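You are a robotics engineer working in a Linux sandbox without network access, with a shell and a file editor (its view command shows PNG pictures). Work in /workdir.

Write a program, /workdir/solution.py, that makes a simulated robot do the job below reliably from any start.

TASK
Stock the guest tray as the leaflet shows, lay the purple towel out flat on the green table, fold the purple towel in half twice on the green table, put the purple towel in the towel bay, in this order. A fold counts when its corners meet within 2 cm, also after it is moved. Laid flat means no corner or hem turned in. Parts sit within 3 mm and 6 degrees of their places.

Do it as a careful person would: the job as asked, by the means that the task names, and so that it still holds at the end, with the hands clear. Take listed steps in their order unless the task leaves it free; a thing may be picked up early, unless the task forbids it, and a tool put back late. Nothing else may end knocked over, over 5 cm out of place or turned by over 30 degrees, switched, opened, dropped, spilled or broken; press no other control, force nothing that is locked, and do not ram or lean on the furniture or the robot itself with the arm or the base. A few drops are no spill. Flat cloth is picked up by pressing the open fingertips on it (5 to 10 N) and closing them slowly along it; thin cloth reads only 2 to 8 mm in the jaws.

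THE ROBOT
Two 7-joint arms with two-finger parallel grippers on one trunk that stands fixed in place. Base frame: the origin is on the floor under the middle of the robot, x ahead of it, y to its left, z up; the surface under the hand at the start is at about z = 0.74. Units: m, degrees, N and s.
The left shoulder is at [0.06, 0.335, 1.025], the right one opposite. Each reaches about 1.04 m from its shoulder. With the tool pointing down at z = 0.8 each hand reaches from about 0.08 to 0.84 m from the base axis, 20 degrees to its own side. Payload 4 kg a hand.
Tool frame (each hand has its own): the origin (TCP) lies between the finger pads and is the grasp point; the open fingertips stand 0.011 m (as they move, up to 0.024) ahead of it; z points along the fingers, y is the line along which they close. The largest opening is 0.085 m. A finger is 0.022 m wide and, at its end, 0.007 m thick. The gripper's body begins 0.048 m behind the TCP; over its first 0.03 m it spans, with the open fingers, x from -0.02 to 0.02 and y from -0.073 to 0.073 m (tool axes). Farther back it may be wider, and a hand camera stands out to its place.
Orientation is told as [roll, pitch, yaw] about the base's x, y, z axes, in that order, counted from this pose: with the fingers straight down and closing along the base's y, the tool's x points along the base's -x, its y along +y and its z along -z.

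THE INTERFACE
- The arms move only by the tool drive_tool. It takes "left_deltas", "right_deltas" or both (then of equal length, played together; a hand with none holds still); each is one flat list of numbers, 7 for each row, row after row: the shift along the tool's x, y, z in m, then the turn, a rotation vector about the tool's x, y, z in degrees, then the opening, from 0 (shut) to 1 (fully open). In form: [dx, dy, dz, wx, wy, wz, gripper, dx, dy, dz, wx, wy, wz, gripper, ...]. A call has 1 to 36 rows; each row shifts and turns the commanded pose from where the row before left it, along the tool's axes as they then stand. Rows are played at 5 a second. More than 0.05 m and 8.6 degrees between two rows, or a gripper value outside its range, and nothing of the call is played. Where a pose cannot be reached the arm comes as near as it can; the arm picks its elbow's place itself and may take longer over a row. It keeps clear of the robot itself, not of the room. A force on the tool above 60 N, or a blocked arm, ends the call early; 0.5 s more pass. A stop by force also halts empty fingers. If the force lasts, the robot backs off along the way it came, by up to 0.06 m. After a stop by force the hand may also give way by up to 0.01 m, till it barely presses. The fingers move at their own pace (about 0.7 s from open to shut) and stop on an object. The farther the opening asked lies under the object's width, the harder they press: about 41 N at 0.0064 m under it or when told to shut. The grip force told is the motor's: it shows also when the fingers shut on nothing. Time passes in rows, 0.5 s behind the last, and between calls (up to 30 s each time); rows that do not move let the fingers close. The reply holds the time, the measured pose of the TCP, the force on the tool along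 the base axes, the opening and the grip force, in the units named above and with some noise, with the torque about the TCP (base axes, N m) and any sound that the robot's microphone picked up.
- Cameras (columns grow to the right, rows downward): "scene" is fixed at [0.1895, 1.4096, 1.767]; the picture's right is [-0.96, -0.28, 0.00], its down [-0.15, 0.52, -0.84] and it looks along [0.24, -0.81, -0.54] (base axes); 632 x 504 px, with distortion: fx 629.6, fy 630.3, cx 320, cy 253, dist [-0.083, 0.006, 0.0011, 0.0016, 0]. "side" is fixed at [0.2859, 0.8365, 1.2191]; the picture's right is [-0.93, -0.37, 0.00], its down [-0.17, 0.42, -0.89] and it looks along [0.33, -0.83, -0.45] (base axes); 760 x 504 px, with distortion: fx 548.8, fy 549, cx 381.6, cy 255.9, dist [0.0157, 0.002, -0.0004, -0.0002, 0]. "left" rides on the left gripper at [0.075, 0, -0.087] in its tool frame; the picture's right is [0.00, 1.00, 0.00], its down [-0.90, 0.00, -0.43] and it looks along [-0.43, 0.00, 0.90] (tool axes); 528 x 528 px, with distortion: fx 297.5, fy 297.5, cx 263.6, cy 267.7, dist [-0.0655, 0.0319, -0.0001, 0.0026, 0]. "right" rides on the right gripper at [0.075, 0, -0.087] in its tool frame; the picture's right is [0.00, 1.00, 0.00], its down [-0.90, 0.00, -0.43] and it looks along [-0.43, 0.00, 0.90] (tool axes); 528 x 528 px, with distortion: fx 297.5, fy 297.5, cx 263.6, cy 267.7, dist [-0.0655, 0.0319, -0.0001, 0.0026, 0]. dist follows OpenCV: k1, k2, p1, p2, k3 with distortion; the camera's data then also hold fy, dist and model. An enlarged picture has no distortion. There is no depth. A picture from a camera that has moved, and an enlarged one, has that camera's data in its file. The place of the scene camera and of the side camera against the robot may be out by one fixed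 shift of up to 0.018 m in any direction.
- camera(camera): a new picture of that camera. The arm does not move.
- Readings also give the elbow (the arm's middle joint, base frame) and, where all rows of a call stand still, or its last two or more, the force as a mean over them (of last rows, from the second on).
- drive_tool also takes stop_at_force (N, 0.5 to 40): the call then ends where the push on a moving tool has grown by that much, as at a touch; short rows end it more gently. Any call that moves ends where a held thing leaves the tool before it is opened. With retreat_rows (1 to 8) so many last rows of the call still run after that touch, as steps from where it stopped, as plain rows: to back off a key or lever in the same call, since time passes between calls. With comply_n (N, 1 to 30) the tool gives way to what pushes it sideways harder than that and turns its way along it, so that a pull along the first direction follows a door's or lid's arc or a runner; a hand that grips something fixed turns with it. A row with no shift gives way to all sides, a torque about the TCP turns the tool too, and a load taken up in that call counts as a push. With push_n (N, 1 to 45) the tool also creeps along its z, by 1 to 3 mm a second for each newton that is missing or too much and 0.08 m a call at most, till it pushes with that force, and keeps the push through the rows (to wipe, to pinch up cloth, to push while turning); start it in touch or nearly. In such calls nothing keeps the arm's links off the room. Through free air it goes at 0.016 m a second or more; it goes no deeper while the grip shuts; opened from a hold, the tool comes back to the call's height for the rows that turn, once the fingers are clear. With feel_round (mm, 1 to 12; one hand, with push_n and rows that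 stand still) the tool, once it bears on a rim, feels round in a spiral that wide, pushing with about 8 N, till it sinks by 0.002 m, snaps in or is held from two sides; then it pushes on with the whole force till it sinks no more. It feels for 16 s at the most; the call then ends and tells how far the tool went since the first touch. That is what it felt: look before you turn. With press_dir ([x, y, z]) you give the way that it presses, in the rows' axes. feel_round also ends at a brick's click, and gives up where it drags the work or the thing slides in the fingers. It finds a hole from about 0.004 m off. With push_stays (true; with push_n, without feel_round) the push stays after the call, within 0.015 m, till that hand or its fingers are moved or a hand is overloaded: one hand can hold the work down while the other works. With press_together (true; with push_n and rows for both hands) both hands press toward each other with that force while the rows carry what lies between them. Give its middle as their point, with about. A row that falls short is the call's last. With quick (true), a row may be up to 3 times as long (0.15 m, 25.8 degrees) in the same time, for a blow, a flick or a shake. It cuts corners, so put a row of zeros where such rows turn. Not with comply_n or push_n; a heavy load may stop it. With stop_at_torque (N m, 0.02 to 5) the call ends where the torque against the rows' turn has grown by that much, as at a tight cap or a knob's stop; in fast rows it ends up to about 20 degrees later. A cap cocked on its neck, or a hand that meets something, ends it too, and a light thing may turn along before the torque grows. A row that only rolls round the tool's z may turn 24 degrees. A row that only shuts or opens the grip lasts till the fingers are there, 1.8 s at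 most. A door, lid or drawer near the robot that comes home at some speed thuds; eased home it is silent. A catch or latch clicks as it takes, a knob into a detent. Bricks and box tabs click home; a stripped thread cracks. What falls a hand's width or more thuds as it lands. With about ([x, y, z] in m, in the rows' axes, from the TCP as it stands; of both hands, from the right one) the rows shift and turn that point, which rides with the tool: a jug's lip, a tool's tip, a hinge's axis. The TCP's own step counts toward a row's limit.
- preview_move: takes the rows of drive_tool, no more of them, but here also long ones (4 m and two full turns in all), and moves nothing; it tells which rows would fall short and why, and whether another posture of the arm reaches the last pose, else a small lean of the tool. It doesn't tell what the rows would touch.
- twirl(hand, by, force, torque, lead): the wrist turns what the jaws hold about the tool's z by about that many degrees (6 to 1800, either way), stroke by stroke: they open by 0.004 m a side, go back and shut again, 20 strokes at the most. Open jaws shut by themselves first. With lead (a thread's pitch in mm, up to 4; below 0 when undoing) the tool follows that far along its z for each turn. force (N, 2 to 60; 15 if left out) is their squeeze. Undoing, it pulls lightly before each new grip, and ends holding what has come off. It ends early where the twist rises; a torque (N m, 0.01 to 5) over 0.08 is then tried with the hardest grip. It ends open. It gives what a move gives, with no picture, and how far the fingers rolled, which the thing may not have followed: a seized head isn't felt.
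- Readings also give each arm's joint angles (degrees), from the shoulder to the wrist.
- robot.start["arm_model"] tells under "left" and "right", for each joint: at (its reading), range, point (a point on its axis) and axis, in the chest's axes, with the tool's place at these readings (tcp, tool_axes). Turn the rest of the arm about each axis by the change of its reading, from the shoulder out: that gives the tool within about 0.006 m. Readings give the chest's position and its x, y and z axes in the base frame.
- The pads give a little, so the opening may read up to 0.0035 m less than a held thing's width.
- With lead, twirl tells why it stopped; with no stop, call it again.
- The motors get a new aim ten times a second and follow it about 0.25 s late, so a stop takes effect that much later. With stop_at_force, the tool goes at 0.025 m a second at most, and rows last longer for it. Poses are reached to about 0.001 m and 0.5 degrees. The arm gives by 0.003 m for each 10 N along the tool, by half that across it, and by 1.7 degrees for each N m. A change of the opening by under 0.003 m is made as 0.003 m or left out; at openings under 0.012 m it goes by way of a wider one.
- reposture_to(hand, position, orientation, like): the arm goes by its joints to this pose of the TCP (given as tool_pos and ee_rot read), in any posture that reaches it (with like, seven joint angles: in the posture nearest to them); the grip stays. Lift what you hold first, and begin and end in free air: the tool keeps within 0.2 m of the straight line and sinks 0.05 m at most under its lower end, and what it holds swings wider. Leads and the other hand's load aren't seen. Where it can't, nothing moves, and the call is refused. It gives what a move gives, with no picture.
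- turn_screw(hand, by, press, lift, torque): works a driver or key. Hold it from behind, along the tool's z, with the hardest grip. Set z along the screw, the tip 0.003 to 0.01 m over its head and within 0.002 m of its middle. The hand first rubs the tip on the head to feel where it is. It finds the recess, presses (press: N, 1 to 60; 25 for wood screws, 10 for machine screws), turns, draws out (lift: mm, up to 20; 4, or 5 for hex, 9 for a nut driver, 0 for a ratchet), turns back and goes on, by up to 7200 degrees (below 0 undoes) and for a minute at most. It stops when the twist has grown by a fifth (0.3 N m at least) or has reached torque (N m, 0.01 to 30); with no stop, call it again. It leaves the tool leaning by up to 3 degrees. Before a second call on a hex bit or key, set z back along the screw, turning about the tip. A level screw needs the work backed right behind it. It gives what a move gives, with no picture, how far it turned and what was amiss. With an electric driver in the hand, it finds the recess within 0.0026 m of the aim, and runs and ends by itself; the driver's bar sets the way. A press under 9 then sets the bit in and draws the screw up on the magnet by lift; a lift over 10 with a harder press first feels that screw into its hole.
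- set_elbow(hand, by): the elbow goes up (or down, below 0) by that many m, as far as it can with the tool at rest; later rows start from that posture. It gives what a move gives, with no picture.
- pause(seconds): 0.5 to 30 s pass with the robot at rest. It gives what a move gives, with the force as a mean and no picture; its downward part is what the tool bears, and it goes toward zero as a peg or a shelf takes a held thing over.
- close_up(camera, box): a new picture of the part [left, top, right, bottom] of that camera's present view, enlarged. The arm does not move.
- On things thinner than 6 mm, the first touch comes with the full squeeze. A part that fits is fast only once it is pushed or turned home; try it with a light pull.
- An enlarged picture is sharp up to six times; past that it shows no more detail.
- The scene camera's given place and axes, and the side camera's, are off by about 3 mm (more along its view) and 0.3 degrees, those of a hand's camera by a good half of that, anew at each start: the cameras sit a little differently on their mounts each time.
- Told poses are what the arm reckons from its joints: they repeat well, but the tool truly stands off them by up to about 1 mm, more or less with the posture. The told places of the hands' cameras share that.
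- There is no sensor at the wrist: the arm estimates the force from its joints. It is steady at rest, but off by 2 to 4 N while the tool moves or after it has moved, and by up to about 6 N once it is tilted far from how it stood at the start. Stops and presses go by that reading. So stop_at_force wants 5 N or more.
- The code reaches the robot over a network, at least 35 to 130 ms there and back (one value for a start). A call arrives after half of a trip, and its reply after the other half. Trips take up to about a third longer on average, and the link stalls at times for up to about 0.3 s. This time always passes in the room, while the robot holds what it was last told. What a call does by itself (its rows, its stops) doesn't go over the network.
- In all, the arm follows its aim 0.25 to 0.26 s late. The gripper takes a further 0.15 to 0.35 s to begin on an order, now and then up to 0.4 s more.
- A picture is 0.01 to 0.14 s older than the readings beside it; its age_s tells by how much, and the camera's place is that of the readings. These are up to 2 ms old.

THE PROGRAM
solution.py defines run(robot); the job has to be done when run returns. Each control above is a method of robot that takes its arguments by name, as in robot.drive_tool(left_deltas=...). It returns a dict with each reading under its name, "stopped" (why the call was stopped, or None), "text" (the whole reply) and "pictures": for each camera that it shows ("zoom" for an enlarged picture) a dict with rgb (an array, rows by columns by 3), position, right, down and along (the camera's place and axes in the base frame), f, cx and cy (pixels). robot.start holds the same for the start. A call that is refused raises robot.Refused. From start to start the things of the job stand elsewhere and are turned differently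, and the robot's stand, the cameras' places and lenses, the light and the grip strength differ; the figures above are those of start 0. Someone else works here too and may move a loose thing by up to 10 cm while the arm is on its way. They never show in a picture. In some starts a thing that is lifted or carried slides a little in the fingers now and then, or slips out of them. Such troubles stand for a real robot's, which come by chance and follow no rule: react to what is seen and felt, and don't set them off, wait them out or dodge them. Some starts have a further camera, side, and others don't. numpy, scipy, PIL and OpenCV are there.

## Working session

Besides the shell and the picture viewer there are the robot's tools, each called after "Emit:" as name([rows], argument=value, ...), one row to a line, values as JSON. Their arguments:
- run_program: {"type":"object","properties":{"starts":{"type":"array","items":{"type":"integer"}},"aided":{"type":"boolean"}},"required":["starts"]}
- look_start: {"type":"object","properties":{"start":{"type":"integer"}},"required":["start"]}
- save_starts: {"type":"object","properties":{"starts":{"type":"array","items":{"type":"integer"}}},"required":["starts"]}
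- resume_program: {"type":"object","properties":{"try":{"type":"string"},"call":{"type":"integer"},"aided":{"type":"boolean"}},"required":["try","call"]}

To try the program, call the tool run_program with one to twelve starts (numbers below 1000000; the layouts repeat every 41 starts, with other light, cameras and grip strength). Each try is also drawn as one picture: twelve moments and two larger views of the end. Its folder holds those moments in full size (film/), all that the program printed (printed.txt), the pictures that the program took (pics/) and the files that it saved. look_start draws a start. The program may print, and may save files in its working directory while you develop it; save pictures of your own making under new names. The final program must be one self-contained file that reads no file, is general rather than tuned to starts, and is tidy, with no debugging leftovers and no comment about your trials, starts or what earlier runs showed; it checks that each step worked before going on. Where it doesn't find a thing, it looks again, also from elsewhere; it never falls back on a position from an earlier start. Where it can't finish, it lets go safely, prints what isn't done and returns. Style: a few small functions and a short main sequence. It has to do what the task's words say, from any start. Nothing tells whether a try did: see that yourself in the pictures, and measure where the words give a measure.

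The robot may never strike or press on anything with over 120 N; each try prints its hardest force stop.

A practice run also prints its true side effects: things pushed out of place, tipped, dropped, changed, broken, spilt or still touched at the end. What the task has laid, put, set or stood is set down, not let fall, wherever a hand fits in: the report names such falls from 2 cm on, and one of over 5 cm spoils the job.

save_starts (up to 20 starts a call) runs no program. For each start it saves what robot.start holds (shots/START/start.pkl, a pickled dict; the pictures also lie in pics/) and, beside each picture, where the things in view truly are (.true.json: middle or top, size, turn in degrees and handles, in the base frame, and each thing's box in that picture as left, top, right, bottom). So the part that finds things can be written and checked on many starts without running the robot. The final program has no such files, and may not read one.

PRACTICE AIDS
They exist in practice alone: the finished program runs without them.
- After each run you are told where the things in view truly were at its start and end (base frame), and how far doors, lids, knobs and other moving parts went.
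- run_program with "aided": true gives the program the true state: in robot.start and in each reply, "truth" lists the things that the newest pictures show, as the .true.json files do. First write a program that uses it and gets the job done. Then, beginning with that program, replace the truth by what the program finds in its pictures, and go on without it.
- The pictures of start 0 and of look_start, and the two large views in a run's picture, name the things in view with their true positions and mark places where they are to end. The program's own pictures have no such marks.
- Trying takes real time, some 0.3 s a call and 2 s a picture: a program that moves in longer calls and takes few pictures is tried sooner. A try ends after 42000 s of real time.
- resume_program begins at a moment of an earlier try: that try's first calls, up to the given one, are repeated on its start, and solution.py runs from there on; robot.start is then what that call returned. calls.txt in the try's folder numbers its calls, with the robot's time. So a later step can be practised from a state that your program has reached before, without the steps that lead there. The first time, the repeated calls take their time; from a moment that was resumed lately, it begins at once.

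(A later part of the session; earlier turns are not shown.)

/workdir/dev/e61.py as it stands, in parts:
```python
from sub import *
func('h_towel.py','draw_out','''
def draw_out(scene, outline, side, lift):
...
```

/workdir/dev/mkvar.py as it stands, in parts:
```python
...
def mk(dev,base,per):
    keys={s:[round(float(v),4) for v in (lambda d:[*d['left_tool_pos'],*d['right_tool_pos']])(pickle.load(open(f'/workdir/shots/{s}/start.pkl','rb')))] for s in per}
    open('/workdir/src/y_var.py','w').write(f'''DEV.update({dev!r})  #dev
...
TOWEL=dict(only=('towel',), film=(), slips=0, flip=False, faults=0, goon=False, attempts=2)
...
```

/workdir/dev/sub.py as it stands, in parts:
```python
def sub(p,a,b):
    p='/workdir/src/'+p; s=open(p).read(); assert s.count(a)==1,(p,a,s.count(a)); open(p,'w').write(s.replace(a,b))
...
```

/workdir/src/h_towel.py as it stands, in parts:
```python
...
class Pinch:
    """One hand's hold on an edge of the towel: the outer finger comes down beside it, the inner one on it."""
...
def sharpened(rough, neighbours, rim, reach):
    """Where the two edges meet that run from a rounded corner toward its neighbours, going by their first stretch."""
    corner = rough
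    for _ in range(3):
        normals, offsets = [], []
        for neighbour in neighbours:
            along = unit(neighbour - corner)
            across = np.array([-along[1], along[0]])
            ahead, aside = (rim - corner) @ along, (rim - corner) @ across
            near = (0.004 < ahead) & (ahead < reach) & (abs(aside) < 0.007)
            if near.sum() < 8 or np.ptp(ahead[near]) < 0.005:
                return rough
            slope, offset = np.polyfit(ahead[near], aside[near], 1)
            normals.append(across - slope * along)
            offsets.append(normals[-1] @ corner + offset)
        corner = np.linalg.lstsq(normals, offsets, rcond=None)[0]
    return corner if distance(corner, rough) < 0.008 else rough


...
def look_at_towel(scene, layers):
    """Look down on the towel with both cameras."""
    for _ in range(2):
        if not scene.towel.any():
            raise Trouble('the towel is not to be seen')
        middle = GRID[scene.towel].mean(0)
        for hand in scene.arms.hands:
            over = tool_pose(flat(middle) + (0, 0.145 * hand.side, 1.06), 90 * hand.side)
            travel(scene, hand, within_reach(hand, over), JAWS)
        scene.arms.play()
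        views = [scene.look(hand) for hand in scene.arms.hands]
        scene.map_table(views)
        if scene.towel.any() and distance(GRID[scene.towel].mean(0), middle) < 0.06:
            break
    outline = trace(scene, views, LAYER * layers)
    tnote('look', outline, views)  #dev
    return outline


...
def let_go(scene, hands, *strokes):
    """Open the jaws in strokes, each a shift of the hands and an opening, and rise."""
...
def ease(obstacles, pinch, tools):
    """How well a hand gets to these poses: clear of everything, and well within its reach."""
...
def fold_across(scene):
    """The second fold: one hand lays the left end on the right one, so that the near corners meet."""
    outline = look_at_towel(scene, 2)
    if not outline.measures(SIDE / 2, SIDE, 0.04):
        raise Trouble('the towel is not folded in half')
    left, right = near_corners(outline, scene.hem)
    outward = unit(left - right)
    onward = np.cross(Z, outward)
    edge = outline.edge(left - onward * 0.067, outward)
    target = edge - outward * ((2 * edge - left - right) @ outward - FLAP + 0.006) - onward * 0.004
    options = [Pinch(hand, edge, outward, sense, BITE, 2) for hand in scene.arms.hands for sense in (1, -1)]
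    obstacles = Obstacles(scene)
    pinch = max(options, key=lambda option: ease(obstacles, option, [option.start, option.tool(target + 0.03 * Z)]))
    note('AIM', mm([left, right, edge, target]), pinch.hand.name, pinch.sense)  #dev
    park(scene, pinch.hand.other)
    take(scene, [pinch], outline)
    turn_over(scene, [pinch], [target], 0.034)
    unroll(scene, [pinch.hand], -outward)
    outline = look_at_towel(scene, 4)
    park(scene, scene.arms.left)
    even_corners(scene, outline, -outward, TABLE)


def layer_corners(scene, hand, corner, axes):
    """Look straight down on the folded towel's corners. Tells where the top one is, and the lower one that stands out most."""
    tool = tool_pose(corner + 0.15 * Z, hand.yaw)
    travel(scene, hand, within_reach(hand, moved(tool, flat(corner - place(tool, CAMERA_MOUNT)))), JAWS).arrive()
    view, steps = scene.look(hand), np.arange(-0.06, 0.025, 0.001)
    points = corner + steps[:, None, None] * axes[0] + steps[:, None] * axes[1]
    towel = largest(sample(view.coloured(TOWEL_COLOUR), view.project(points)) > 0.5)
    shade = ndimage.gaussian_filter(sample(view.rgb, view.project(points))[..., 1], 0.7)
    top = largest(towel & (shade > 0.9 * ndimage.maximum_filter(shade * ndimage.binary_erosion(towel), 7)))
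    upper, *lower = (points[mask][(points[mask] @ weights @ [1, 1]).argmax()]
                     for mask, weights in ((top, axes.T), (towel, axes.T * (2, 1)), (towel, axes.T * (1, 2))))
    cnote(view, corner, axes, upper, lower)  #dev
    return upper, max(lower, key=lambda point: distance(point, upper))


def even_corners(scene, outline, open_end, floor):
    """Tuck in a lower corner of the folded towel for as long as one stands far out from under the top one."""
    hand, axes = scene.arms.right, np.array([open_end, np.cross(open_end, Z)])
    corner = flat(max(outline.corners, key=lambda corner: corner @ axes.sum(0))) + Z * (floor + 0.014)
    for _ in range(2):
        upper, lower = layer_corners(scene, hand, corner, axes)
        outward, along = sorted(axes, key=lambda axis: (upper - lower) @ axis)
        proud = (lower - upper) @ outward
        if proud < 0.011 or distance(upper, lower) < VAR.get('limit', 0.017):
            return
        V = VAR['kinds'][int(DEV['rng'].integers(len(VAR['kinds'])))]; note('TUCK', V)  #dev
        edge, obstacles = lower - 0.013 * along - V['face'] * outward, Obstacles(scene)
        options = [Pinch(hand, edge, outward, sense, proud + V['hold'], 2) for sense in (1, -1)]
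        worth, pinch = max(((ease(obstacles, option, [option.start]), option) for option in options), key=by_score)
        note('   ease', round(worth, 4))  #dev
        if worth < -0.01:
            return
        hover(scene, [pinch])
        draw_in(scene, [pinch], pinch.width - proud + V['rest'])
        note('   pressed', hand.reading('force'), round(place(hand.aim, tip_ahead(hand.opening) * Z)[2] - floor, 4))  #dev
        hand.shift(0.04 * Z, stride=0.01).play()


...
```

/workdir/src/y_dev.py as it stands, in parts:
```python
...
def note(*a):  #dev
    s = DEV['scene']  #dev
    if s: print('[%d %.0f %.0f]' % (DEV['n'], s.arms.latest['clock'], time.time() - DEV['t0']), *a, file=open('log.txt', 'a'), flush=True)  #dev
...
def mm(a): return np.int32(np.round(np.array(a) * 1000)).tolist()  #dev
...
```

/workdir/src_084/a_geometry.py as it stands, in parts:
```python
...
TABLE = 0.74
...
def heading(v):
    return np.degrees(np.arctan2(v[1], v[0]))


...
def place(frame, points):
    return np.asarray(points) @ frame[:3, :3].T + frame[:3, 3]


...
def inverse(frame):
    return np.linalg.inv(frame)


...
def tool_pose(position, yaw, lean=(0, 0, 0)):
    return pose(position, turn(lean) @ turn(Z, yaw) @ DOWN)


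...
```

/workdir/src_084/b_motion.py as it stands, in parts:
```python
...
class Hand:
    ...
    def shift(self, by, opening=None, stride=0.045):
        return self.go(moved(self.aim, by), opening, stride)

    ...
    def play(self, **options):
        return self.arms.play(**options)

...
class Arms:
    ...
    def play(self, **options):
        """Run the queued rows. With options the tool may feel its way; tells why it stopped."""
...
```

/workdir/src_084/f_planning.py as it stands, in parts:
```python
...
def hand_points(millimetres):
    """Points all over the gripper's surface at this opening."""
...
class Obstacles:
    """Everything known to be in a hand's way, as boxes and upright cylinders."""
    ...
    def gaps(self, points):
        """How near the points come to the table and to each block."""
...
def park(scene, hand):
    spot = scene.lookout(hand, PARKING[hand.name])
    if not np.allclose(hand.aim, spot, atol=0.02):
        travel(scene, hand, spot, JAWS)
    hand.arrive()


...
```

```bash
cd /workdir; for d in runs/085_*; do echo $d; grep -E "CORNERS|TUCK|pressed|   ease|Trouble:|stopped:" $d/log.txt | cut -d']' -f2- | cut -c1-170; done
```

```text
runs/085_start740
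 CORNERS ([16, 6], [-3, -2], [[1, 1], [-14, -4], [-12, -1], [-13, -1]], [11, 21, 3, 9], np.float64(0.754), 0)
 TUCK {'face': 0.01, 'hold': 0.035, 'rest': 0.009}
    ease -0.98
 CORNERS ([20, 7], [-2, -3], [[2, -3], [-16, -7], [-11, -6], [-5, -7]], [11, 21, 3, 7], np.float64(0.759), 0)
 TUCK {'face': 0.007, 'hold': 0.05, 'rest': 0.007}
    ease 0.0078
    pressed [0.6, 1.0, 7.7] 0.0104
 CORNERS ([20, 5], [-2, -3], [[2, 0], [-16, -5], [-16, -2], [-8, -5]], [9, 21, 3, 7], np.float64(0.759), 0)
 TUCK {'face': 0.007, 'hold': 0.05, 'rest': 0.007}
    ease 0.0078
    pressed [-0.3, 0.6, 7.1] 0.0093
runs/085_start743
 CORNERS ([26, -5], [-2, 0], [[-2, 6], [-25, 8], [-21, 7], [-24, 10]], [3, 22, 3, 13], np.float64(0.754), 0)
 TUCK {'face': 0.007, 'hold': 0.05, 'rest': 0.007}
    ease 0.02
    pressed [-2.5, -1.9, 6.1] 0.0107
 CORNERS ([25, -5], [-2, 0], [[-5, 7], [-26, 10], [-23, 8], [-26, 11]], [3, 24, 3, 12], np.float64(0.754), 0)
 TUCK {'face': 0.007, 'hold': 0.035, 'rest': 0.007}
    ease 0.02
    pressed [-2.1, -2.4, 7.1] 0.0105
 stopped: the right hand fell short ['right hand out of reach, approached as far as the arm can: row 4 (row 4: joint 7 at its end (1 is at the shoulder); short by 0.032 m
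 Trouble: Trouble('the right hand fell short')
 stopped: the right hand fell short ['right hand out of reach, approached as far as the arm can: row 3 (row 3: joint 7 at its end (1 is at the shoulder); short by 0.017 m
runs/085_start746
 CORNERS ([10, 11], [-3, -1], [[1, 1], [-8, -10], [-11, 1], [-12, 3]], [10, 23, 3, 9], np.float64(0.754), 0)
 CORNERS ([8, 11], [-2, -1], [[3, -3], [-3, -13], [-8, -3], [-1, -1]], [12, 22, 3, 8], np.float64(0.759), 0)
runs/085_start749
 CORNERS ([19, -11], [-3, 1], [[1, 4], [-16, 13], [-10, 14], [-11, 15]], [13, 25, 3, 14], np.float64(0.754), 0)
 TUCK {'face': 0.01, 'hold': 0.035, 'rest': 0.009}
    ease -0.98
 CORNERS ([23, -3], [-2, -2], [[4, -12], [-16, -8], [-7, -1], [-1, -2]], [13, 24, 3, 10], np.float64(0.759), 0)
 TUCK {'face': 0.01, 'hold': 0.035, 'rest': 0.009}
    ease 0.003
    pressed [-1.8, -0.6, 6.6] 0.0116
 stopped: stopped in row 5 (right hand): the held thing left the tool; the commanded pose is now the measured one []
 Trouble: Trouble('stopped in row 5 (right hand): the held thing left the tool; the commanded pose is now the measured one')
runs/085_start753
 CORNERS ([13, 5], [-2, 0], [[1, 1], [-11, -5], [-16, -2], [-17, 1]], [7, 20, 3, 9], np.float64(0.754), 0)
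 TUCK {'face': 0.007, 'hold': 0.05, 'rest': 0.007}
    ease 0.02
    pressed [-2.2, 1.0, 6.6] 0.0111
 CORNERS ([12, 5], [-1, -1], [[-1, 0], [-11, -4], [-17, -3], [-17, 1]], [6, 21, 3, 9], np.float64(0.754), 0)
 stopped: the right hand fell short ['right hand out of reach, approached as far as the arm can: row 4 (row 4: joint 7 at its end (1 is at the shoulder); short by 0.013 m
 Trouble: Trouble('the right hand fell short')
 stopped: the right hand fell short ['right hand out of reach, approached as far as the arm can: row 3 (row 3: joint 7 at its end (1 is at the shoulder); short by 0.017 m
runs/085_start756
 CORNERS ([25, -7], [-3, 0], [[0, 4], [-22, 9], [-14, 5], [-19, 10]], [9, 26, 3, 11], np.float64(0.754), 0)
 TUCK {'face': 0.01, 'hold': 0.035, 'rest': 0.009}
    ease 0.02
    pressed [-0.5, 1.2, 7.1] 0.0104
 stopped: stopped in row 5 (right hand): the held thing left the tool; the commanded pose is now the measured one []
 Trouble: Trouble('stopped in row 5 (right hand): the held thing left the tool; the commanded pose is now the measured one')
 Trouble: Trouble('the towel is not folded in half')
runs/085_start759
 CORNERS ([18, 2], [-2, -2], [[-1, 3], [-16, 0], [-13, 0], [-17, -3]], [7, 20, 3, 9], np.float64(0.754), 0)
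 TUCK {'face': 0.007, 'hold': 0.05, 'rest': 0.007}
    ease 0.02
    pressed [0.0, -0.5, 6.3] 0.0105
 CORNERS ([16, -3], [-1, 0], [[-3, 3], [-17, 1], [-15, 1], [-18, -2]], [6, 20, 3, 9], np.float64(0.754), 1)
 TUCK {'face': 0.007, 'hold': 0.035, 'rest': 0.007}
    ease 0.02
    pressed [-1.3, -1.2, 6.9] 0.011
 CORNERS ([25, 0], [-1, -2], [[4, 3], [-19, 4], [-13, 1], [-9, -3]], [6, 20, 3, 8], np.float64(0.759), 1)
 TUCK {'face': 0.007, 'hold': 0.05, 'rest': 0.007}
    ease 0.0009
    pressed [0.4, -1.0, 6.9] 0.0108
 CORNERS ([23, -2], [-1, -1], [[2, 3], [-19, 6], [-15, 3], [-12, -2]], [4, 20, 3, 8], np.float64(0.759), 0)
 TUCK {'face': 0.007, 'hold': 0.035, 'rest': 0.007}
    ease 0.0016
    pressed [0.5, -0.2, 7.0] 0.0114
runs/085_start762
 CORNERS ([15, 0], [-3, -1], [[2, 3], [-11, 1], [-16, 5], [-18, 5]], [6, 21, 3, 9], np.float64(0.754), 0)
 TUCK {'face': 0.007, 'hold': 0.05, 'rest': 0.007}
    ease 0.02
    pressed [-0.5, -1.4, 7.8] 0.0107
 CORNERS ([13, 0], [-3, -3], [[0, 2], [-11, 1], [-16, 6], [-18, 5]], [4, 21, 3, 9], np.float64(0.754), 0)
 CORNERS ([25, -5], [-1, -2], [[0, 2], [-21, 6], [-26, 6], [-12, 5]], [3, 21, 3, 7], np.float64(0.759), 0)
 TUCK {'face': 0.007, 'hold': 0.05, 'rest': 0.007}
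    ease 0.0043
    pressed [-0.2, -0.6, 7.2] 0.0105
 CORNERS ([27, -4], [-3, -4], [[0, 4], [-23, 8], [-26, 8], [-13, 5]], [3, 20, 3, 6], np.float64(0.759), 1)
 TUCK {'face': 0.007, 'hold': 0.035, 'rest': 0.007}
    ease 0.0062
    pressed [-0.5, -1.8, 6.8] 0.0107
 stopped: stopped in row 5 (right hand): the held thing left the tool; the commanded pose is now the measured one []
 Trouble: Trouble('stopped in row 5 (right hand): the held thing left the tool; the commanded pose is now the measured one')
runs/085_start765
 CORNERS ([16, -3], [-3, -1], [[-1, 3], [-14, 6], [-22, 14], [-25, 17]], [3, 23, 3, 15], np.float64(0.754), 1)
 TUCK {'face': 0.007, 'hold': 0.05, 'rest': 0.007}
    ease -0.98
 CORNERS ([22, 4], [-2, -1], [[0, 0], [-18, -3], [-21, 8], [-20, 8]], [4, 22, 3, 12], np.float64(0.759), 1)
 TUCK {'face': 0.007, 'hold': 0.035, 'rest': 0.007}
    ease -0.9994
runs/085_start768
 CORNERS ([16, 2], [-3, 1], [[0, 3], [-14, -1], [-23, 2], [-24, 8]], [4, 21, 3, 10], np.float64(0.754), 0)
 TUCK {'face': 0.01, 'hold': 0.035, 'rest': 0.009}
    ease 0.02
    pressed [-2.3, -1.8, 6.5] 0.0103
 CORNERS ([14, 1], [-3, -1], [[-3, 2], [-15, 0], [-23, 2], [-24, 8]], [3, 21, 3, 11], np.float64(0.754), 0)
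 TUCK {'face': 0.007, 'hold': 0.035, 'rest': 0.007}
    ease 0.02
    pressed [-2.6, -0.7, 6.7] 0.0102
 CORNERS ([29, -9], [-1, 1], [[5, 2], [-22, 10], [-41, 4], [-17, 7]], [3, 17, 3, 5], np.float64(0.759), 0)
 TUCK {'face': 0.007, 'hold': 0.035, 'rest': 0.007}
    ease 0.0
    pressed [-0.8, 0.7, 6.9] 0.0105
 CORNERS ([29, -9], [-1, 0], [[2, 5], [-24, 11], [-45, 5], [-21, 9]], [3, 17, 3, 5], np.float64(0.759), 0)
 TUCK {'face': 0.01, 'hold': 0.035, 'rest': 0.009}
    ease 0.0008
    pressed [-0.3, -2.7, 6.6] 0.0103
runs/085_start773
 CORNERS ([17, 3], [-3, 0], [[-1, 2], [-15, -2], [-22, 3], [-22, 4]], [3, 23, 3, 9], np.float64(0.754), 0)
 TUCK {'face': 0.007, 'hold': 0.035, 'rest': 0.007}
    ease 0.02
    pressed [-1.0, -1.3, 6.0] 0.0117
 CORNERS ([15, 3], [-2, -3], [[-2, 2], [-15, -1], [-22, 3], [-22, 4]], [3, 23, 3, 9], np.float64(0.754), 1)
 TUCK {'face': 0.007, 'hold': 0.05, 'rest': 0.007}
    ease 0.02
    pressed [-0.9, -0.2, 6.8] 0.0106
 stopped: the right hand fell short ['right hand out of reach, approached as far as the arm can: row 4 (row 4: joint 7 at its end (1 is at the shoulder); short by 0.02 m 
 Trouble: Trouble('the right hand fell short')
 stopped: the right hand fell short ['right hand out of reach, approached as far as the arm can: row 3 (row 3: joint 7 at its end (1 is at the shoulder); short by 0.017 m
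runs/085_start778
 CORNERS ([24, 1], [-2, -2], [[-1, 4], [-23, 3], [-21, 7], [-22, 10]], [9, 22, 3, 11], np.float64(0.754), 1)
 TUCK {'face': 0.007, 'hold': 0.035, 'rest': 0.007}
    ease 0.02
    pressed [-1.8, -2.3, 6.9] 0.0099
 CORNERS ([21, -1], [-2, -1], [[-7, 5], [-24, 5], [-21, 9], [-23, 11]], [4, 22, 3, 11], np.float64(0.754), 0)
 TUCK {'face': 0.007, 'hold': 0.05, 'rest': 0.007}
    ease 0.02
    pressed [-0.6, -1.2, 6.4] 0.0102
 stopped: the right hand fell short ['right hand out of reach, approached as far as the arm can: row 4 (row 4: joint 7 at its end (1 is at the shoulder); short by 0.03 m 
 Trouble: Trouble('the right hand fell short')
```

```bash
cd /workdir/dev && python3 - <<'E'
from sub import *
sub('h_towel.py',"    tool = tool_pose(corner + 0.15 * Z, hand.yaw)\n","    tool = tool_pose(corner + 0.15 * Z, heading(corner - hand.shoulder) + 90 * hand.side)\n")
sub('h_towel.py',"""        edge, obstacles = lower - 0.013 * along - V['face'] * outward, Obstacles(scene)
        options = [Pinch(hand, edge, outward, sense, proud + V['hold'], 2) for sense in (1, -1)]
        worth, pinch = max(((ease(obstacles, option, [option.start]), option) for option in options), key=by_score)
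        note('   ease', round(worth, 4))  #dev
        if worth < -0.01:
            return
""","""        edge, obstacles = lower - 0.013 * along - V['face'] * outward - 0.007 * Z, Obstacles(scene)
        options = [Pinch(hand, edge, outward, sense, proud + V['hold'], V['layers']) for sense in (1, -1)]
        pinch = max(options, key=lambda option: ease(obstacles, option, [option.start]))
        gap = min(obstacles.gaps(place(pinch.start, hand_points(round(1000 * pinch.width))))[1:], default=1)
        note('   ease', round(gap, 4), mm(place(inverse(scene.bay), lower)))  #dev
        if gap < 0.0005:
            return
""")
sub('h_towel.py',"""        hand.shift(0.04 * Z, stride=0.01).play()
""","""        let_go(scene, [hand], (0.012 * Z, hand.opening + 0.004))
""")
sub('h_towel.py','''    outline = look_at_towel(scene, 4)
    park(scene, scene.arms.left)
    even_corners(scene, outline, -outward, TABLE)
''','''    outline = look_at_towel(scene, 4); park(scene, scene.arms.left)  #dev
    with suppress(Trouble): even_corners(scene, outline, -outward, TABLE)  #dev
''')
sub('h_towel.py',"    for _ in range(2):\n        upper, lower","    for _ in range(3):\n        upper, lower")
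E
python3 -c "
from mkvar import *
mk(dict(TOWEL, attempts=2), dict(skews=(0.004,-0.002), limit=0.015, kinds=[dict(face=0.007,hold=0.035,rest=0.007,layers=4),dict(face=0.007,hold=0.05,rest=0.007,layers=4),dict(face=0.011,hold=0.04,rest=0.011,layers=5)]), {})"
```

```text
2231 solution.py
```

Emit:
run_program(starts=[781,784,787,790,794,797,800,803,806,809], aided=true)

```text
start 781: the program ran to its end; ended at 213 s after 102 calls; force stops 0; side effects: none; picture: runs/086_start781/film.png
truly, at the start (base frame, m): guest tray middle [0.522, -0.495, 0.753], turned -97.0 degrees; green rinsing cup middle [0.318, 0.295, 0.784], turned -155.0 degrees; green cup lid middle [0.405, 0.251, 0.761], turned -93.0 degrees; shampoo bottle middle [0.569, 0.128, 0.79], turned -93.0 degrees; body wash bottle middle [0.499, 0.131, 0.79], turned -93.0 degrees; white soap dish middle [0.34, 0.154, 0.756], turned -93.0 degrees; yellow soap bar middle [0.42, 0.15, 0.759], turned -93.0 degrees; toothbrush box middle [0.58, 0.263, 0.827], turned -93.0 degrees; toothbrush box middle [0.578, 0.203, 0.827], turned -93.0 degrees; purple towel middle [0.531, -0.155, 0.754], its own corners [[0.681, -0.061, 0.743], [0.449, 0.036, 0.744], [0.393, -0.25, 0.743], [0.576, -0.341, 0.758]], 63% lying open; green table top [0.67, -0.15, 0.74], turned -90.0 degrees; towel bay top [0.453, -0.487, 0.745], turned -97.0 degrees; grey parts board middle [0.457, 0.193, 0.753], turned -93.0 degrees
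truly, at the end (base frame, m): guest tray middle [0.522, -0.495, 0.753], turned -97.0 degrees; green rinsing cup middle [0.318, 0.295, 0.784], turned -155.0 degrees; green cup lid middle [0.405, 0.251, 0.761], turned -93.0 degrees; shampoo bottle middle [0.569, 0.128, 0.79], turned -93.0 degrees; body wash bottle middle [0.499, 0.131, 0.79], turned -93.0 degrees; white soap dish middle [0.34, 0.154, 0.756], turned -93.0 degrees; yellow soap bar middle [0.42, 0.15, 0.759], turned -93.0 degrees; toothbrush box middle [0.58, 0.263, 0.827], turned -93.0 degrees; toothbrush box middle [0.578, 0.203, 0.827], turned -93.0 degrees; purple towel middle [0.449, -0.492, 0.758], its own corners [[0.349, -0.546, 0.757], [0.354, -0.529, 0.766], [0.356, -0.535, 0.748], [0.353, -0.544, 0.752]], 27% lying open; green table top [0.67, -0.15, 0.74], turned -90.0 degrees; towel bay top [0.453, -0.487, 0.745], turned -97.0 degrees; grey parts board middle [0.457, 0.193, 0.753], turned -93.0 degrees

start 784: the program ran to its end; ended at 235 s after 109 calls; force stops 0; side effects: none; picture: runs/086_start784/film.png
truly, at the start (base frame, m): guest tray middle [0.641, -0.515, 0.753], turned 14.0 degrees; green rinsing cup middle [0.568, 0.348, 0.784], turned -94.0 degrees; green cup lid middle [0.478, 0.354, 0.761], turned -94.0 degrees; shampoo bottle middle [0.639, 0.227, 0.79], turned -94.0 degrees; body wash bottle middle [0.569, 0.232, 0.79], turned -94.0 degrees; white soap dish middle [0.376, 0.197, 0.755], turned 112.0 degrees; yellow soap bar middle [0.491, 0.253, 0.759], turned -94.0 degrees; toothbrush box middle [0.654, 0.361, 0.827], turned -94.0 degrees; toothbrush box middle [0.65, 0.302, 0.827], turned -94.0 degrees; purple towel middle [0.581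, -0.081, 0.754], its own corners [[0.712, 0.039, 0.743], [0.466, 0.093, 0.744], [0.463, -0.199, 0.743], [0.659, -0.256, 0.758]], 63% lying open; green table top [0.72, -0.05, 0.74], turned -90.0 degrees; towel bay top [0.659, -0.583, 0.745], turned 14.0 degrees; grey parts board middle [0.529, 0.296, 0.753], turned -94.0 degrees
truly, at the end (base frame, m): guest tray middle [0.641, -0.515, 0.753], turned 14.0 degrees; green rinsing cup middle [0.568, 0.348, 0.784], turned -94.0 degrees; green cup lid middle [0.478, 0.354, 0.761], turned -94.0 degrees; shampoo bottle middle [0.639, 0.227, 0.79], turned -94.0 degrees; body wash bottle middle [0.569, 0.232, 0.79], turned -94.0 degrees; white soap dish middle [0.376, 0.197, 0.755], turned 112.0 degrees; yellow soap bar middle [0.491, 0.253, 0.759], turned -94.0 degrees; toothbrush box middle [0.654, 0.361, 0.827], turned -94.0 degrees; toothbrush box middle [0.65, 0.302, 0.827], turned -94.0 degrees; purple towel middle [0.657, -0.59, 0.757], its own corners [[0.583, -0.677, 0.756], [0.577, -0.657, 0.768], [0.586, -0.665, 0.748], [0.581, -0.668, 0.753]], 27% lying open; green table top [0.72, -0.05, 0.74], turned -90.0 degrees; towel bay top [0.659, -0.583, 0.745], turned 14.0 degrees; grey parts board middle [0.529, 0.296, 0.753], turned -94.0 degrees

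start 787: the program ran to its end; ended at 214 s after 95 calls; force stops 0; side effects: none; picture: runs/086_start787/film.png
truly, at the start (base frame, m): guest tray middle [0.616, -0.453, 0.753], turned -64.0 degrees; green rinsing cup middle [0.541, 0.354, 0.784], turned -84.0 degrees; green cup lid middle [0.364, 0.344, 0.761], turned -94.0 degrees; shampoo bottle middle [0.634, 0.249, 0.79], turned -84.0 degrees; body wash bottle middle [0.564, 0.241, 0.79], turned -84.0 degrees; white soap dish middle [0.398, 0.264, 0.756], turned -7.0 degrees; yellow soap bar middle [0.483, 0.247, 0.759], turned -84.0 degrees; toothbrush box middle [0.624, 0.384, 0.827], turned -84.0 degrees; toothbrush box middle [0.63, 0.324, 0.827], turned -84.0 degrees; purple towel middle [0.608, -0.024, 0.754], its own corners [[0.738, 0.095, 0.743], [0.493, 0.149, 0.744], [0.49, -0.143, 0.743], [0.687, -0.199, 0.758]], 63% lying open; green table top [0.72, -0.05, 0.74], turned -90.0 degrees; towel bay top [0.553, -0.484, 0.745], turned -64.0 degrees; grey parts board middle [0.513, 0.296, 0.753], turned -84.0 degrees; leaflet middle [0.855, 0.059, 0.873], turned -105.0 degrees
truly, at the end (base frame, m): guest tray middle [0.616, -0.453, 0.753], turned -64.0 degrees; green rinsing cup middle [0.541, 0.354, 0.784], turned -84.0 degrees; green cup lid middle [0.364, 0.344, 0.761], turned -94.0 degrees; shampoo bottle middle [0.634, 0.249, 0.79], turned -84.0 degrees; body wash bottle middle [0.564, 0.241, 0.79], turned -84.0 degrees; white soap dish middle [0.398, 0.264, 0.756], turned -7.0 degrees; yellow soap bar middle [0.483, 0.247, 0.759], turned -84.0 degrees; toothbrush box middle [0.624, 0.384, 0.827], turned -84.0 degrees; toothbrush box middle [0.63, 0.324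, 0.827], turned -84.0 degrees; purple towel middle [0.553, -0.489, 0.757], its own corners [[0.511, -0.594, 0.757], [0.504, -0.577, 0.768], [0.51, -0.585, 0.748], [0.505, -0.586, 0.754]], 27% lying open; green table top [0.72, -0.05, 0.74], turned -90.0 degrees; towel bay top [0.553, -0.484, 0.745], turned -64.0 degrees; grey parts board middle [0.513, 0.296, 0.753], turned -84.0 degrees
truly, parts that move: brown carton back wall turns from 90 (shut) to 0 (open) degrees: 178 at the start, 178 to 178 on the way, 178 at the end; brown carton back bottom flap turns from 90 (shut) to 0 (open) degrees: 0 at the start, 0 to 0 on the way, 0 at the end; brown carton right bottom flap turns from 90 (shut) to 0 (open) degrees: -0 at the start, -0 to -0 on the way, -0 at the end; brown carton left wall turns from 90 (shut) to 0 (open) degrees: 2 at the start, 2 to 2 on the way, 2 at the end; brown carton front bottom flap turns from 90 (shut) to 0 (open) degrees: 0 at the start, 0 to 0 on the way, 0 at the end; brown carton left bottom flap turns from 90 (shut) to 0 (open) degrees: 0 at the start, 0 to 0 on the way, 0 at the end

start 790: the program ran to its end; ended at 164 s after 89 calls; force stops 0; side effects: none; picture: runs/086_start790/film.png
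truly, at the start (base frame, m): guest tray middle [0.508, -0.523, 0.753], turned -51.0 degrees; green rinsing cup middle [0.511, 0.314, 0.784], turned -91.0 degrees; green cup lid middle [0.421, 0.315, 0.761], turned -91.0 degrees; shampoo bottle middle [0.283, 0.321, 0.755], turned -89.0 degrees; body wash bottle middle [0.519, 0.199, 0.79], turned -91.0 degrees; white soap dish middle [0.327, 0.177, 0.756], turned -108.0 degrees; yellow soap bar middle [0.44, 0.215, 0.759], turned -91.0 degrees; toothbrush box middle [0.596, 0.333, 0.827], turned -91.0 degrees; toothbrush box middle [0.595, 0.273, 0.827], turned -91.0 degrees; purple towel middle [0.489, -0.127, 0.754], its own corners [[0.636, -0.029, 0.743], [0.401, 0.061, 0.744], [0.355, -0.228, 0.743], [0.541, -0.312, 0.758]], 63% lying open; green table top [0.67, -0.1, 0.74], turned -90.0 degrees; towel bay top [0.453, -0.567, 0.745], turned -51.0 degrees; grey parts board middle [0.475, 0.259, 0.753], turned -91.0 degrees
truly, at the end (base frame, m): guest tray middle [0.508, -0.523, 0.753], turned -51.0 degrees; green rinsing cup middle [0.511, 0.314, 0.784], turned -91.0 degrees; green cup lid middle [0.421, 0.315, 0.761], turned -91.0 degrees; shampoo bottle middle [0.283, 0.321, 0.755], turned -89.0 degrees; body wash bottle middle [0.519, 0.199, 0.79], turned -91.0 degrees; white soap dish middle [0.327, 0.177, 0.756], turned -108.0 degrees; yellow soap bar middle [0.44, 0.215, 0.759], turned -91.0 degrees; toothbrush box middle [0.596, 0.333, 0.827], turned -91.0 degrees; toothbrush box middle [0.595, 0.273, 0.827], turned -91.0 degrees; purple towel middle [0.38, -0.166, 0.754], its own corners [[0.309, -0.271, 0.743], [0.308, -0.23, 0.764], [0.305, -0.232, 0.743], [0.301, -0.233, 0.753]], 29%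 lying open; green table top [0.67, -0.1, 0.74], turned -90.0 degrees; towel bay top [0.453, -0.567, 0.745], turned -51.0 degrees; grey parts board middle [0.475, 0.259, 0.753], turned -91.0 degrees
Trouble: the towel is not folded in half twice
Trouble: the towel is not folded in half twice
Stopped (too many attempts). Not done: put the towel in the bay

start 794: the program ran to its end; ended at 286 s after 128 calls; force stops 0; side effects: none; picture: runs/086_start794/film.png
truly, at the start (base frame, m): guest tray middle [0.744, -0.578, 0.753], turned 39.0 degrees; green rinsing cup middle [0.608, 0.287, 0.784], turned -90.0 degrees; green cup lid middle [0.518, 0.288, 0.761], turned -90.0 degrees; shampoo bottle middle [0.687, 0.171, 0.79], turned -90.0 degrees; body wash bottle middle [0.617, 0.172, 0.79], turned -90.0 degrees; white soap dish middle [0.407, 0.177, 0.754], turned 158.0 degrees; yellow soap bar middle [0.432, 0.306, 0.759], turned -104.0 degrees; toothbrush box middle [0.693, 0.306, 0.827], turned -90.0 degrees; toothbrush box middle [0.692, 0.246, 0.827], turned -90.0 degrees; purple towel middle [0.582, -0.121, 0.754], its own corners [[0.709, 0.002, 0.743], [0.462, 0.048, 0.744], [0.468, -0.244, 0.743], [0.666, -0.294, 0.758]], 62% lying open; green table top [0.77, -0.1, 0.74], turned -90.0 degrees; towel bay top [0.788, -0.633, 0.745], turned 39.0 degrees; grey parts board middle [0.572, 0.232, 0.753], turned -90.0 degrees
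truly, at the end (base frame, m): guest tray middle [0.744, -0.578, 0.753], turned 39.0 degrees; green rinsing cup middle [0.608, 0.287, 0.784], turned -90.0 degrees; green cup lid middle [0.518, 0.288, 0.761], turned -90.0 degrees; shampoo bottle middle [0.687, 0.171, 0.79], turned -90.0 degrees; body wash bottle middle [0.617, 0.172, 0.79], turned -90.0 degrees; white soap dish middle [0.407, 0.177, 0.754], turned 158.0 degrees; yellow soap bar middle [0.432, 0.306, 0.759], turned -104.0 degrees; toothbrush box middle [0.693, 0.306, 0.827], turned -90.0 degrees; toothbrush box middle [0.692, 0.246, 0.827], turned -90.0 degrees; purple towel middle [0.795, -0.64, 0.757], its own corners [[0.773, -0.753, 0.757], [0.763, -0.732, 0.77], [0.778, -0.74, 0.748], [0.771, -0.747, 0.752]], 28% lying open; green table top [0.77, -0.1, 0.74], turned -90.0 degrees; towel bay top [0.788, -0.633, 0.745], turned 39.0 degrees; grey parts board middle [0.572, 0.232, 0.753], turned -90.0 degrees
Trouble: the right hand fell short

start 797: the program ran to its end; ended at 276 s after 115 calls; force stops 0; side effects: none; picture: runs/086_start797/film.png
truly, at the start (base frame, m): guest tray middle [0.663, -0.374, 0.753], turned -19.0 degrees; green rinsing cup middle [0.62, 0.43, 0.784], turned -95.0 degrees; green cup lid middle [0.53, 0.438, 0.761], turned -95.0 degrees; shampoo bottle middle [0.689, 0.308, 0.79], turned -95.0 degrees; body wash bottle middle [0.464, 0.324, 0.79], turned 55.0 degrees; white soap dish middle [0.449, 0.475, 0.756], turned 178.0 degrees; yellow soap bar middle [0.541, 0.336, 0.759], turned -95.0 degrees; toothbrush box middle [0.706, 0.442, 0.827], turned -95.0 degrees; toothbrush box middle [0.701, 0.383, 0.827], turned -95.0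 degrees; purple towel middle [0.591, 0.07, 0.754], its own corners [[0.755, 0.138, 0.743], [0.542, 0.272, 0.744], [0.439, -0.001, 0.743], [0.605, -0.121, 0.758]], 63% lying open; green table top [0.77, 0.05, 0.74], turned -90.0 degrees; towel bay top [0.64, -0.44, 0.745], turned -19.0 degrees; grey parts board middle [0.58, 0.378, 0.753], turned -95.0 degrees
truly, at the end (base frame, m): guest tray middle [0.663, -0.374, 0.753], turned -19.0 degrees; green rinsing cup middle [0.62, 0.43, 0.784], turned -95.0 degrees; green cup lid middle [0.53, 0.438, 0.761], turned -95.0 degrees; shampoo bottle middle [0.689, 0.308, 0.79], turned -95.0 degrees; body wash bottle middle [0.464, 0.324, 0.79], turned 55.0 degrees; white soap dish middle [0.449, 0.475, 0.756], turned 178.0 degrees; yellow soap bar middle [0.541, 0.336, 0.759], turned -95.0 degrees; toothbrush box middle [0.706, 0.442, 0.827], turned -95.0 degrees; toothbrush box middle [0.701, 0.383, 0.827], turned -95.0 degrees; purple towel middle [0.634, -0.444, 0.758], its own corners [[0.528, -0.484, 0.757], [0.54, -0.467, 0.769], [0.53, -0.469, 0.748], [0.53, -0.48, 0.752]], 28% lying open; green table top [0.77, 0.05, 0.74], turned -90.0 degrees; towel bay top [0.64, -0.44, 0.745], turned -19.0 degrees; grey parts board middle [0.58, 0.378, 0.753], turned -95.0 degrees
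truly, parts that move: brown carton right bottom flap turns from 90 (shut) to 0 (open) degrees: -0 at the start, -0 to -0 on the way, -0 at the end; brown carton back bottom flap turns from 90 (shut) to 0 (open) degrees: 0 at the start, 0 to 0 on the way, 0 at the end; brown carton front bottom flap turns from 90 (shut) to 0 (open) degrees: 0 at the start, 0 to 0 on the way, 0 at the end; brown carton left bottom flap turns from 90 (shut) to 0 (open) degrees: 0 at the start, 0 to 0 on the way, 0 at the end

start 800: the program ran to its end; ended at 200 s after 90 calls; force stops 0; side effects: none; picture: runs/086_start800/film.png
truly, at the start (base frame, m): guest tray middle [0.656, -0.427, 0.753], turned -40.0 degrees; green rinsing cup middle [0.609, 0.399, 0.784], turned -94.0 degrees; green cup lid middle [0.519, 0.405, 0.761], turned -94.0 degrees; shampoo bottle middle [0.441, 0.27, 0.79], turned 14.0 degrees; body wash bottle middle [0.454, 0.411, 0.79], turned 168.0 degrees; white soap dish middle [0.404, 0.348, 0.754], turned 180.0 degrees; yellow soap bar middle [0.533, 0.304, 0.759], turned -94.0 degrees; toothbrush box middle [0.695, 0.414, 0.827], turned -94.0 degrees; toothbrush box middle [0.692, 0.354, 0.827], turned -94.0 degrees; purple towel middle [0.626, 0.025, 0.754], its own corners [[0.754, 0.147, 0.743], [0.508, 0.196, 0.744], [0.51, -0.095, 0.743], [0.707, -0.148, 0.758]], 63% lying open; green table top [0.77, 0.0, 0.74], turned -90.0 degrees; towel bay top [0.611, -0.48, 0.745], turned -40.0 degrees; grey parts board middle [0.571, 0.346, 0.753], turned -94.0 degrees
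truly, at the end (base frame, m): guest tray middle [0.656, -0.427, 0.753], turned -40.0 degrees; green rinsing cup middle [0.609, 0.399, 0.784], turned -94.0 degrees; green cup lid middle [0.519, 0.405, 0.761], turned -94.0 degrees; shampoo bottle middle [0.441, 0.27, 0.79], turned 14.0 degrees; body wash bottle middle [0.454, 0.411, 0.79], turned 168.0 degrees; white soap dish middle [0.404, 0.348, 0.754], turned 180.0 degrees; yellow soap bar middle [0.533, 0.304, 0.759], turned -94.0 degrees; toothbrush box middle [0.695, 0.414, 0.827], turned -94.0 degrees; toothbrush box middle [0.692, 0.354, 0.827], turned -94.0 degrees; purple towel middle [0.614, -0.484, 0.758], its own corners [[0.625, -0.597, 0.754], [0.6, -0.589, 0.766], [0.611, -0.589, 0.748], [0.616, -0.59, 0.753]], 27% lying open; green table top [0.77, 0.0, 0.74], turned -90.0 degrees; towel bay top [0.611, -0.48, 0.745], turned -40.0 degrees; grey parts board middle [0.571, 0.346, 0.753], turned -94.0 degrees

start 803: the program ran to its end; ended at 265 s after 108 calls; force stops 0; side effects: none; picture: runs/086_start803/film.png
truly, at the start (base frame, m): guest tray middle [0.671, -0.319, 0.753], turned -96.0 degrees; green rinsing cup middle [0.656, 0.382, 0.784], turned -88.0 degrees; green cup lid middle [0.566, 0.379, 0.761], turned -88.0 degrees; shampoo bottle middle [0.74, 0.269, 0.79], turned -88.0 degrees; body wash bottle middle [0.67, 0.267, 0.79], turned -88.0 degrees; white soap dish middle [0.454, 0.365, 0.754], turned 130.0 degrees; yellow soap bar middle [0.487, 0.258, 0.759], turned 75.0 degrees; toothbrush box middle [0.741, 0.404, 0.827], turned -88.0 degrees; toothbrush box middle [0.743, 0.344, 0.827], turned -88.0 degrees; purple towel middle [0.626,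 0.012, 0.754], its own corners [[0.787, 0.084, 0.743], [0.571, 0.213, 0.744], [0.476, -0.064, 0.743], [0.645, -0.179, 0.758]], 63% lying open; green table top [0.82, 0.0, 0.74], turned -90.0 degrees; towel bay top [0.601, -0.311, 0.745], turned -96.0 degrees; dried plum tin middle [0.513, -0.19, 0.561], turned -90.0 degrees
truly, at the end (base frame, m): guest tray middle [0.671, -0.319, 0.753], turned -96.0 degrees; green rinsing cup middle [0.656, 0.382, 0.784], turned -88.0 degrees; green cup lid middle [0.566, 0.379, 0.761], turned -88.0 degrees; shampoo bottle middle [0.74, 0.269, 0.79], turned -88.0 degrees; body wash bottle middle [0.67, 0.267, 0.79], turned -88.0 degrees; white soap dish middle [0.454, 0.365, 0.754], turned 130.0 degrees; yellow soap bar middle [0.487, 0.258, 0.759], turned 75.0 degrees; toothbrush box middle [0.741, 0.404, 0.827], turned -88.0 degrees; toothbrush box middle [0.743, 0.344, 0.827], turned -88.0 degrees; purple towel middle [0.598, -0.319, 0.759], its own corners [[0.51, -0.394, 0.751], [0.518, -0.375, 0.769], [0.526, -0.379, 0.748], [0.512, -0.387, 0.748]], 27% lying open; green table top [0.82, 0.0, 0.74], turned -90.0 degrees; towel bay top [0.601, -0.311, 0.745], turned -96.0 degrees; grey parts board middle [0.623, 0.326, 0.753], turned -88.0 degrees
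truly, parts that move: brown carton front bottom flap turns from 90 (shut) to 0 (open) degrees: 0 at the start, 0 to 0 on the way, 0 at the end

start 806: the program ran to its end; ended at 251 s after 108 calls; force stops 0; side effects: none; picture: runs/086_start806/film.png
truly, at the start (base frame, m): guest tray middle [0.469, -0.39, 0.753], turned -104.0 degrees; green rinsing cup middle [0.283, 0.397, 0.784], turned 32.0 degrees; green cup lid middle [0.365, 0.355, 0.761], turned -90.0 degrees; shampoo bottle middle [0.535, 0.24, 0.79], turned -90.0 degrees; body wash bottle middle [0.465, 0.24, 0.79], turned -90.0 degrees; white soap dish middle [0.278, 0.238, 0.756], turned -40.0 degrees; yellow soap bar middle [0.385, 0.255, 0.759], turned -90.0 degrees; toothbrush box middle [0.54, 0.375, 0.827], turned -90.0 degrees; toothbrush box middle [0.54, 0.315, 0.827], turned -90.0 degrees; purple towel middle [0.461, -0.049, 0.754], its own corners [[0.597, 0.065, 0.743], [0.353, 0.128, 0.744], [0.338, -0.163, 0.743], [0.533, -0.227, 0.758]], 63% lying open; green table top [0.62, -0.05, 0.74], turned -90.0 degrees; towel bay top [0.401, -0.374, 0.745], turned -104.0 degrees; grey parts board middle [0.42, 0.3, 0.753], turned -90.0 degrees; leaflet middle [0.798, -0.14, 0.873], turned -85.0 degrees
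truly, at the end (base frame, m): guest tray middle [0.469, -0.39, 0.753], turned -104.0 degrees; green rinsing cup middle [0.283, 0.397, 0.784], turned 32.0 degrees; green cup lid middle [0.365, 0.355, 0.761], turned -90.0 degrees; shampoo bottle middle [0.535, 0.24, 0.79], turned -90.0 degrees; body wash bottle middle [0.465, 0.24, 0.79], turned -90.0 degrees; white soap dish middle [0.278, 0.238, 0.756], turned -40.0 degrees; yellow soap bar middle [0.385, 0.255, 0.759], turned -90.0 degrees; toothbrush box middle [0.54, 0.375, 0.827], turned -90.0 degrees; toothbrush box middle [0.54, 0.315, 0.827], turned -90.0 degrees; purple towel middle [0.399, -0.377, 0.757], its own corners [[0.3, -0.444, 0.748], [0.299, -0.414, 0.765], [0.316, -0.407, 0.748], [0.299, -0.42, 0.749]], 29% lying open; green table top [0.62, -0.05, 0.74], turned -90.0 degrees; towel bay top [0.401, -0.374, 0.745], turned -104.0 degrees; grey parts board middle [0.42, 0.3, 0.753], turned -90.0 degrees

start 809: the program ran to its end; ended at 260 s after 117 calls; force stops 0; side effects: none; picture: runs/086_start809/film.png
truly, at the start (base frame, m): guest tray middle [0.641, -0.502, 0.753], turned -55.0 degrees; green rinsing cup middle [0.6, 0.342, 0.784], turned -94.0 degrees; green cup lid middle [0.51, 0.348, 0.761], turned -94.0 degrees; shampoo bottle middle [0.427, 0.355, 0.79], turned -4.0 degrees; body wash bottle middle [0.449, 0.44, 0.755], turned -3.0 degrees; white soap dish middle [0.417, 0.264, 0.756], turned 71.0 degrees; yellow soap bar middle [0.523, 0.247, 0.759], turned -94.0 degrees; toothbrush box middle [0.686, 0.356, 0.827], turned -94.0 degrees; toothbrush box middle [0.682, 0.296, 0.827], turned -94.0 degrees; purple towel middle [0.569, -0.049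, 0.754], its own corners [[0.7, 0.069, 0.743], [0.455, 0.125, 0.744], [0.45, -0.167, 0.743], [0.646, -0.225, 0.758]], 62% lying open; green table top [0.77, -0.05, 0.74], turned -90.0 degrees; towel bay top [0.584, -0.542, 0.745], turned -55.0 degrees; grey parts board middle [0.561, 0.289, 0.753], turned -94.0 degrees
truly, at the end (base frame, m): guest tray middle [0.641, -0.502, 0.753], turned -55.0 degrees; green rinsing cup middle [0.6, 0.342, 0.784], turned -94.0 degrees; green cup lid middle [0.51, 0.348, 0.761], turned -94.0 degrees; shampoo bottle middle [0.427, 0.355, 0.79], turned -4.0 degrees; body wash bottle middle [0.449, 0.44, 0.755], turned -3.0 degrees; white soap dish middle [0.417, 0.264, 0.756], turned 71.0 degrees; yellow soap bar middle [0.523, 0.247, 0.759], turned -94.0 degrees; toothbrush box middle [0.686, 0.356, 0.827], turned -94.0 degrees; toothbrush box middle [0.682, 0.296, 0.827], turned -94.0 degrees; purple towel middle [0.581, -0.542, 0.758], its own corners [[0.459, -0.529, 0.748], [0.492, -0.502, 0.764], [0.49, -0.499, 0.748], [0.493, -0.494, 0.756]], 29% lying open; green table top [0.77, -0.05, 0.74], turned -90.0 degrees; towel bay top [0.584, -0.542, 0.745], turned -55.0 degrees; grey parts board middle [0.561, 0.289, 0.753], turned -94.0 degrees
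```

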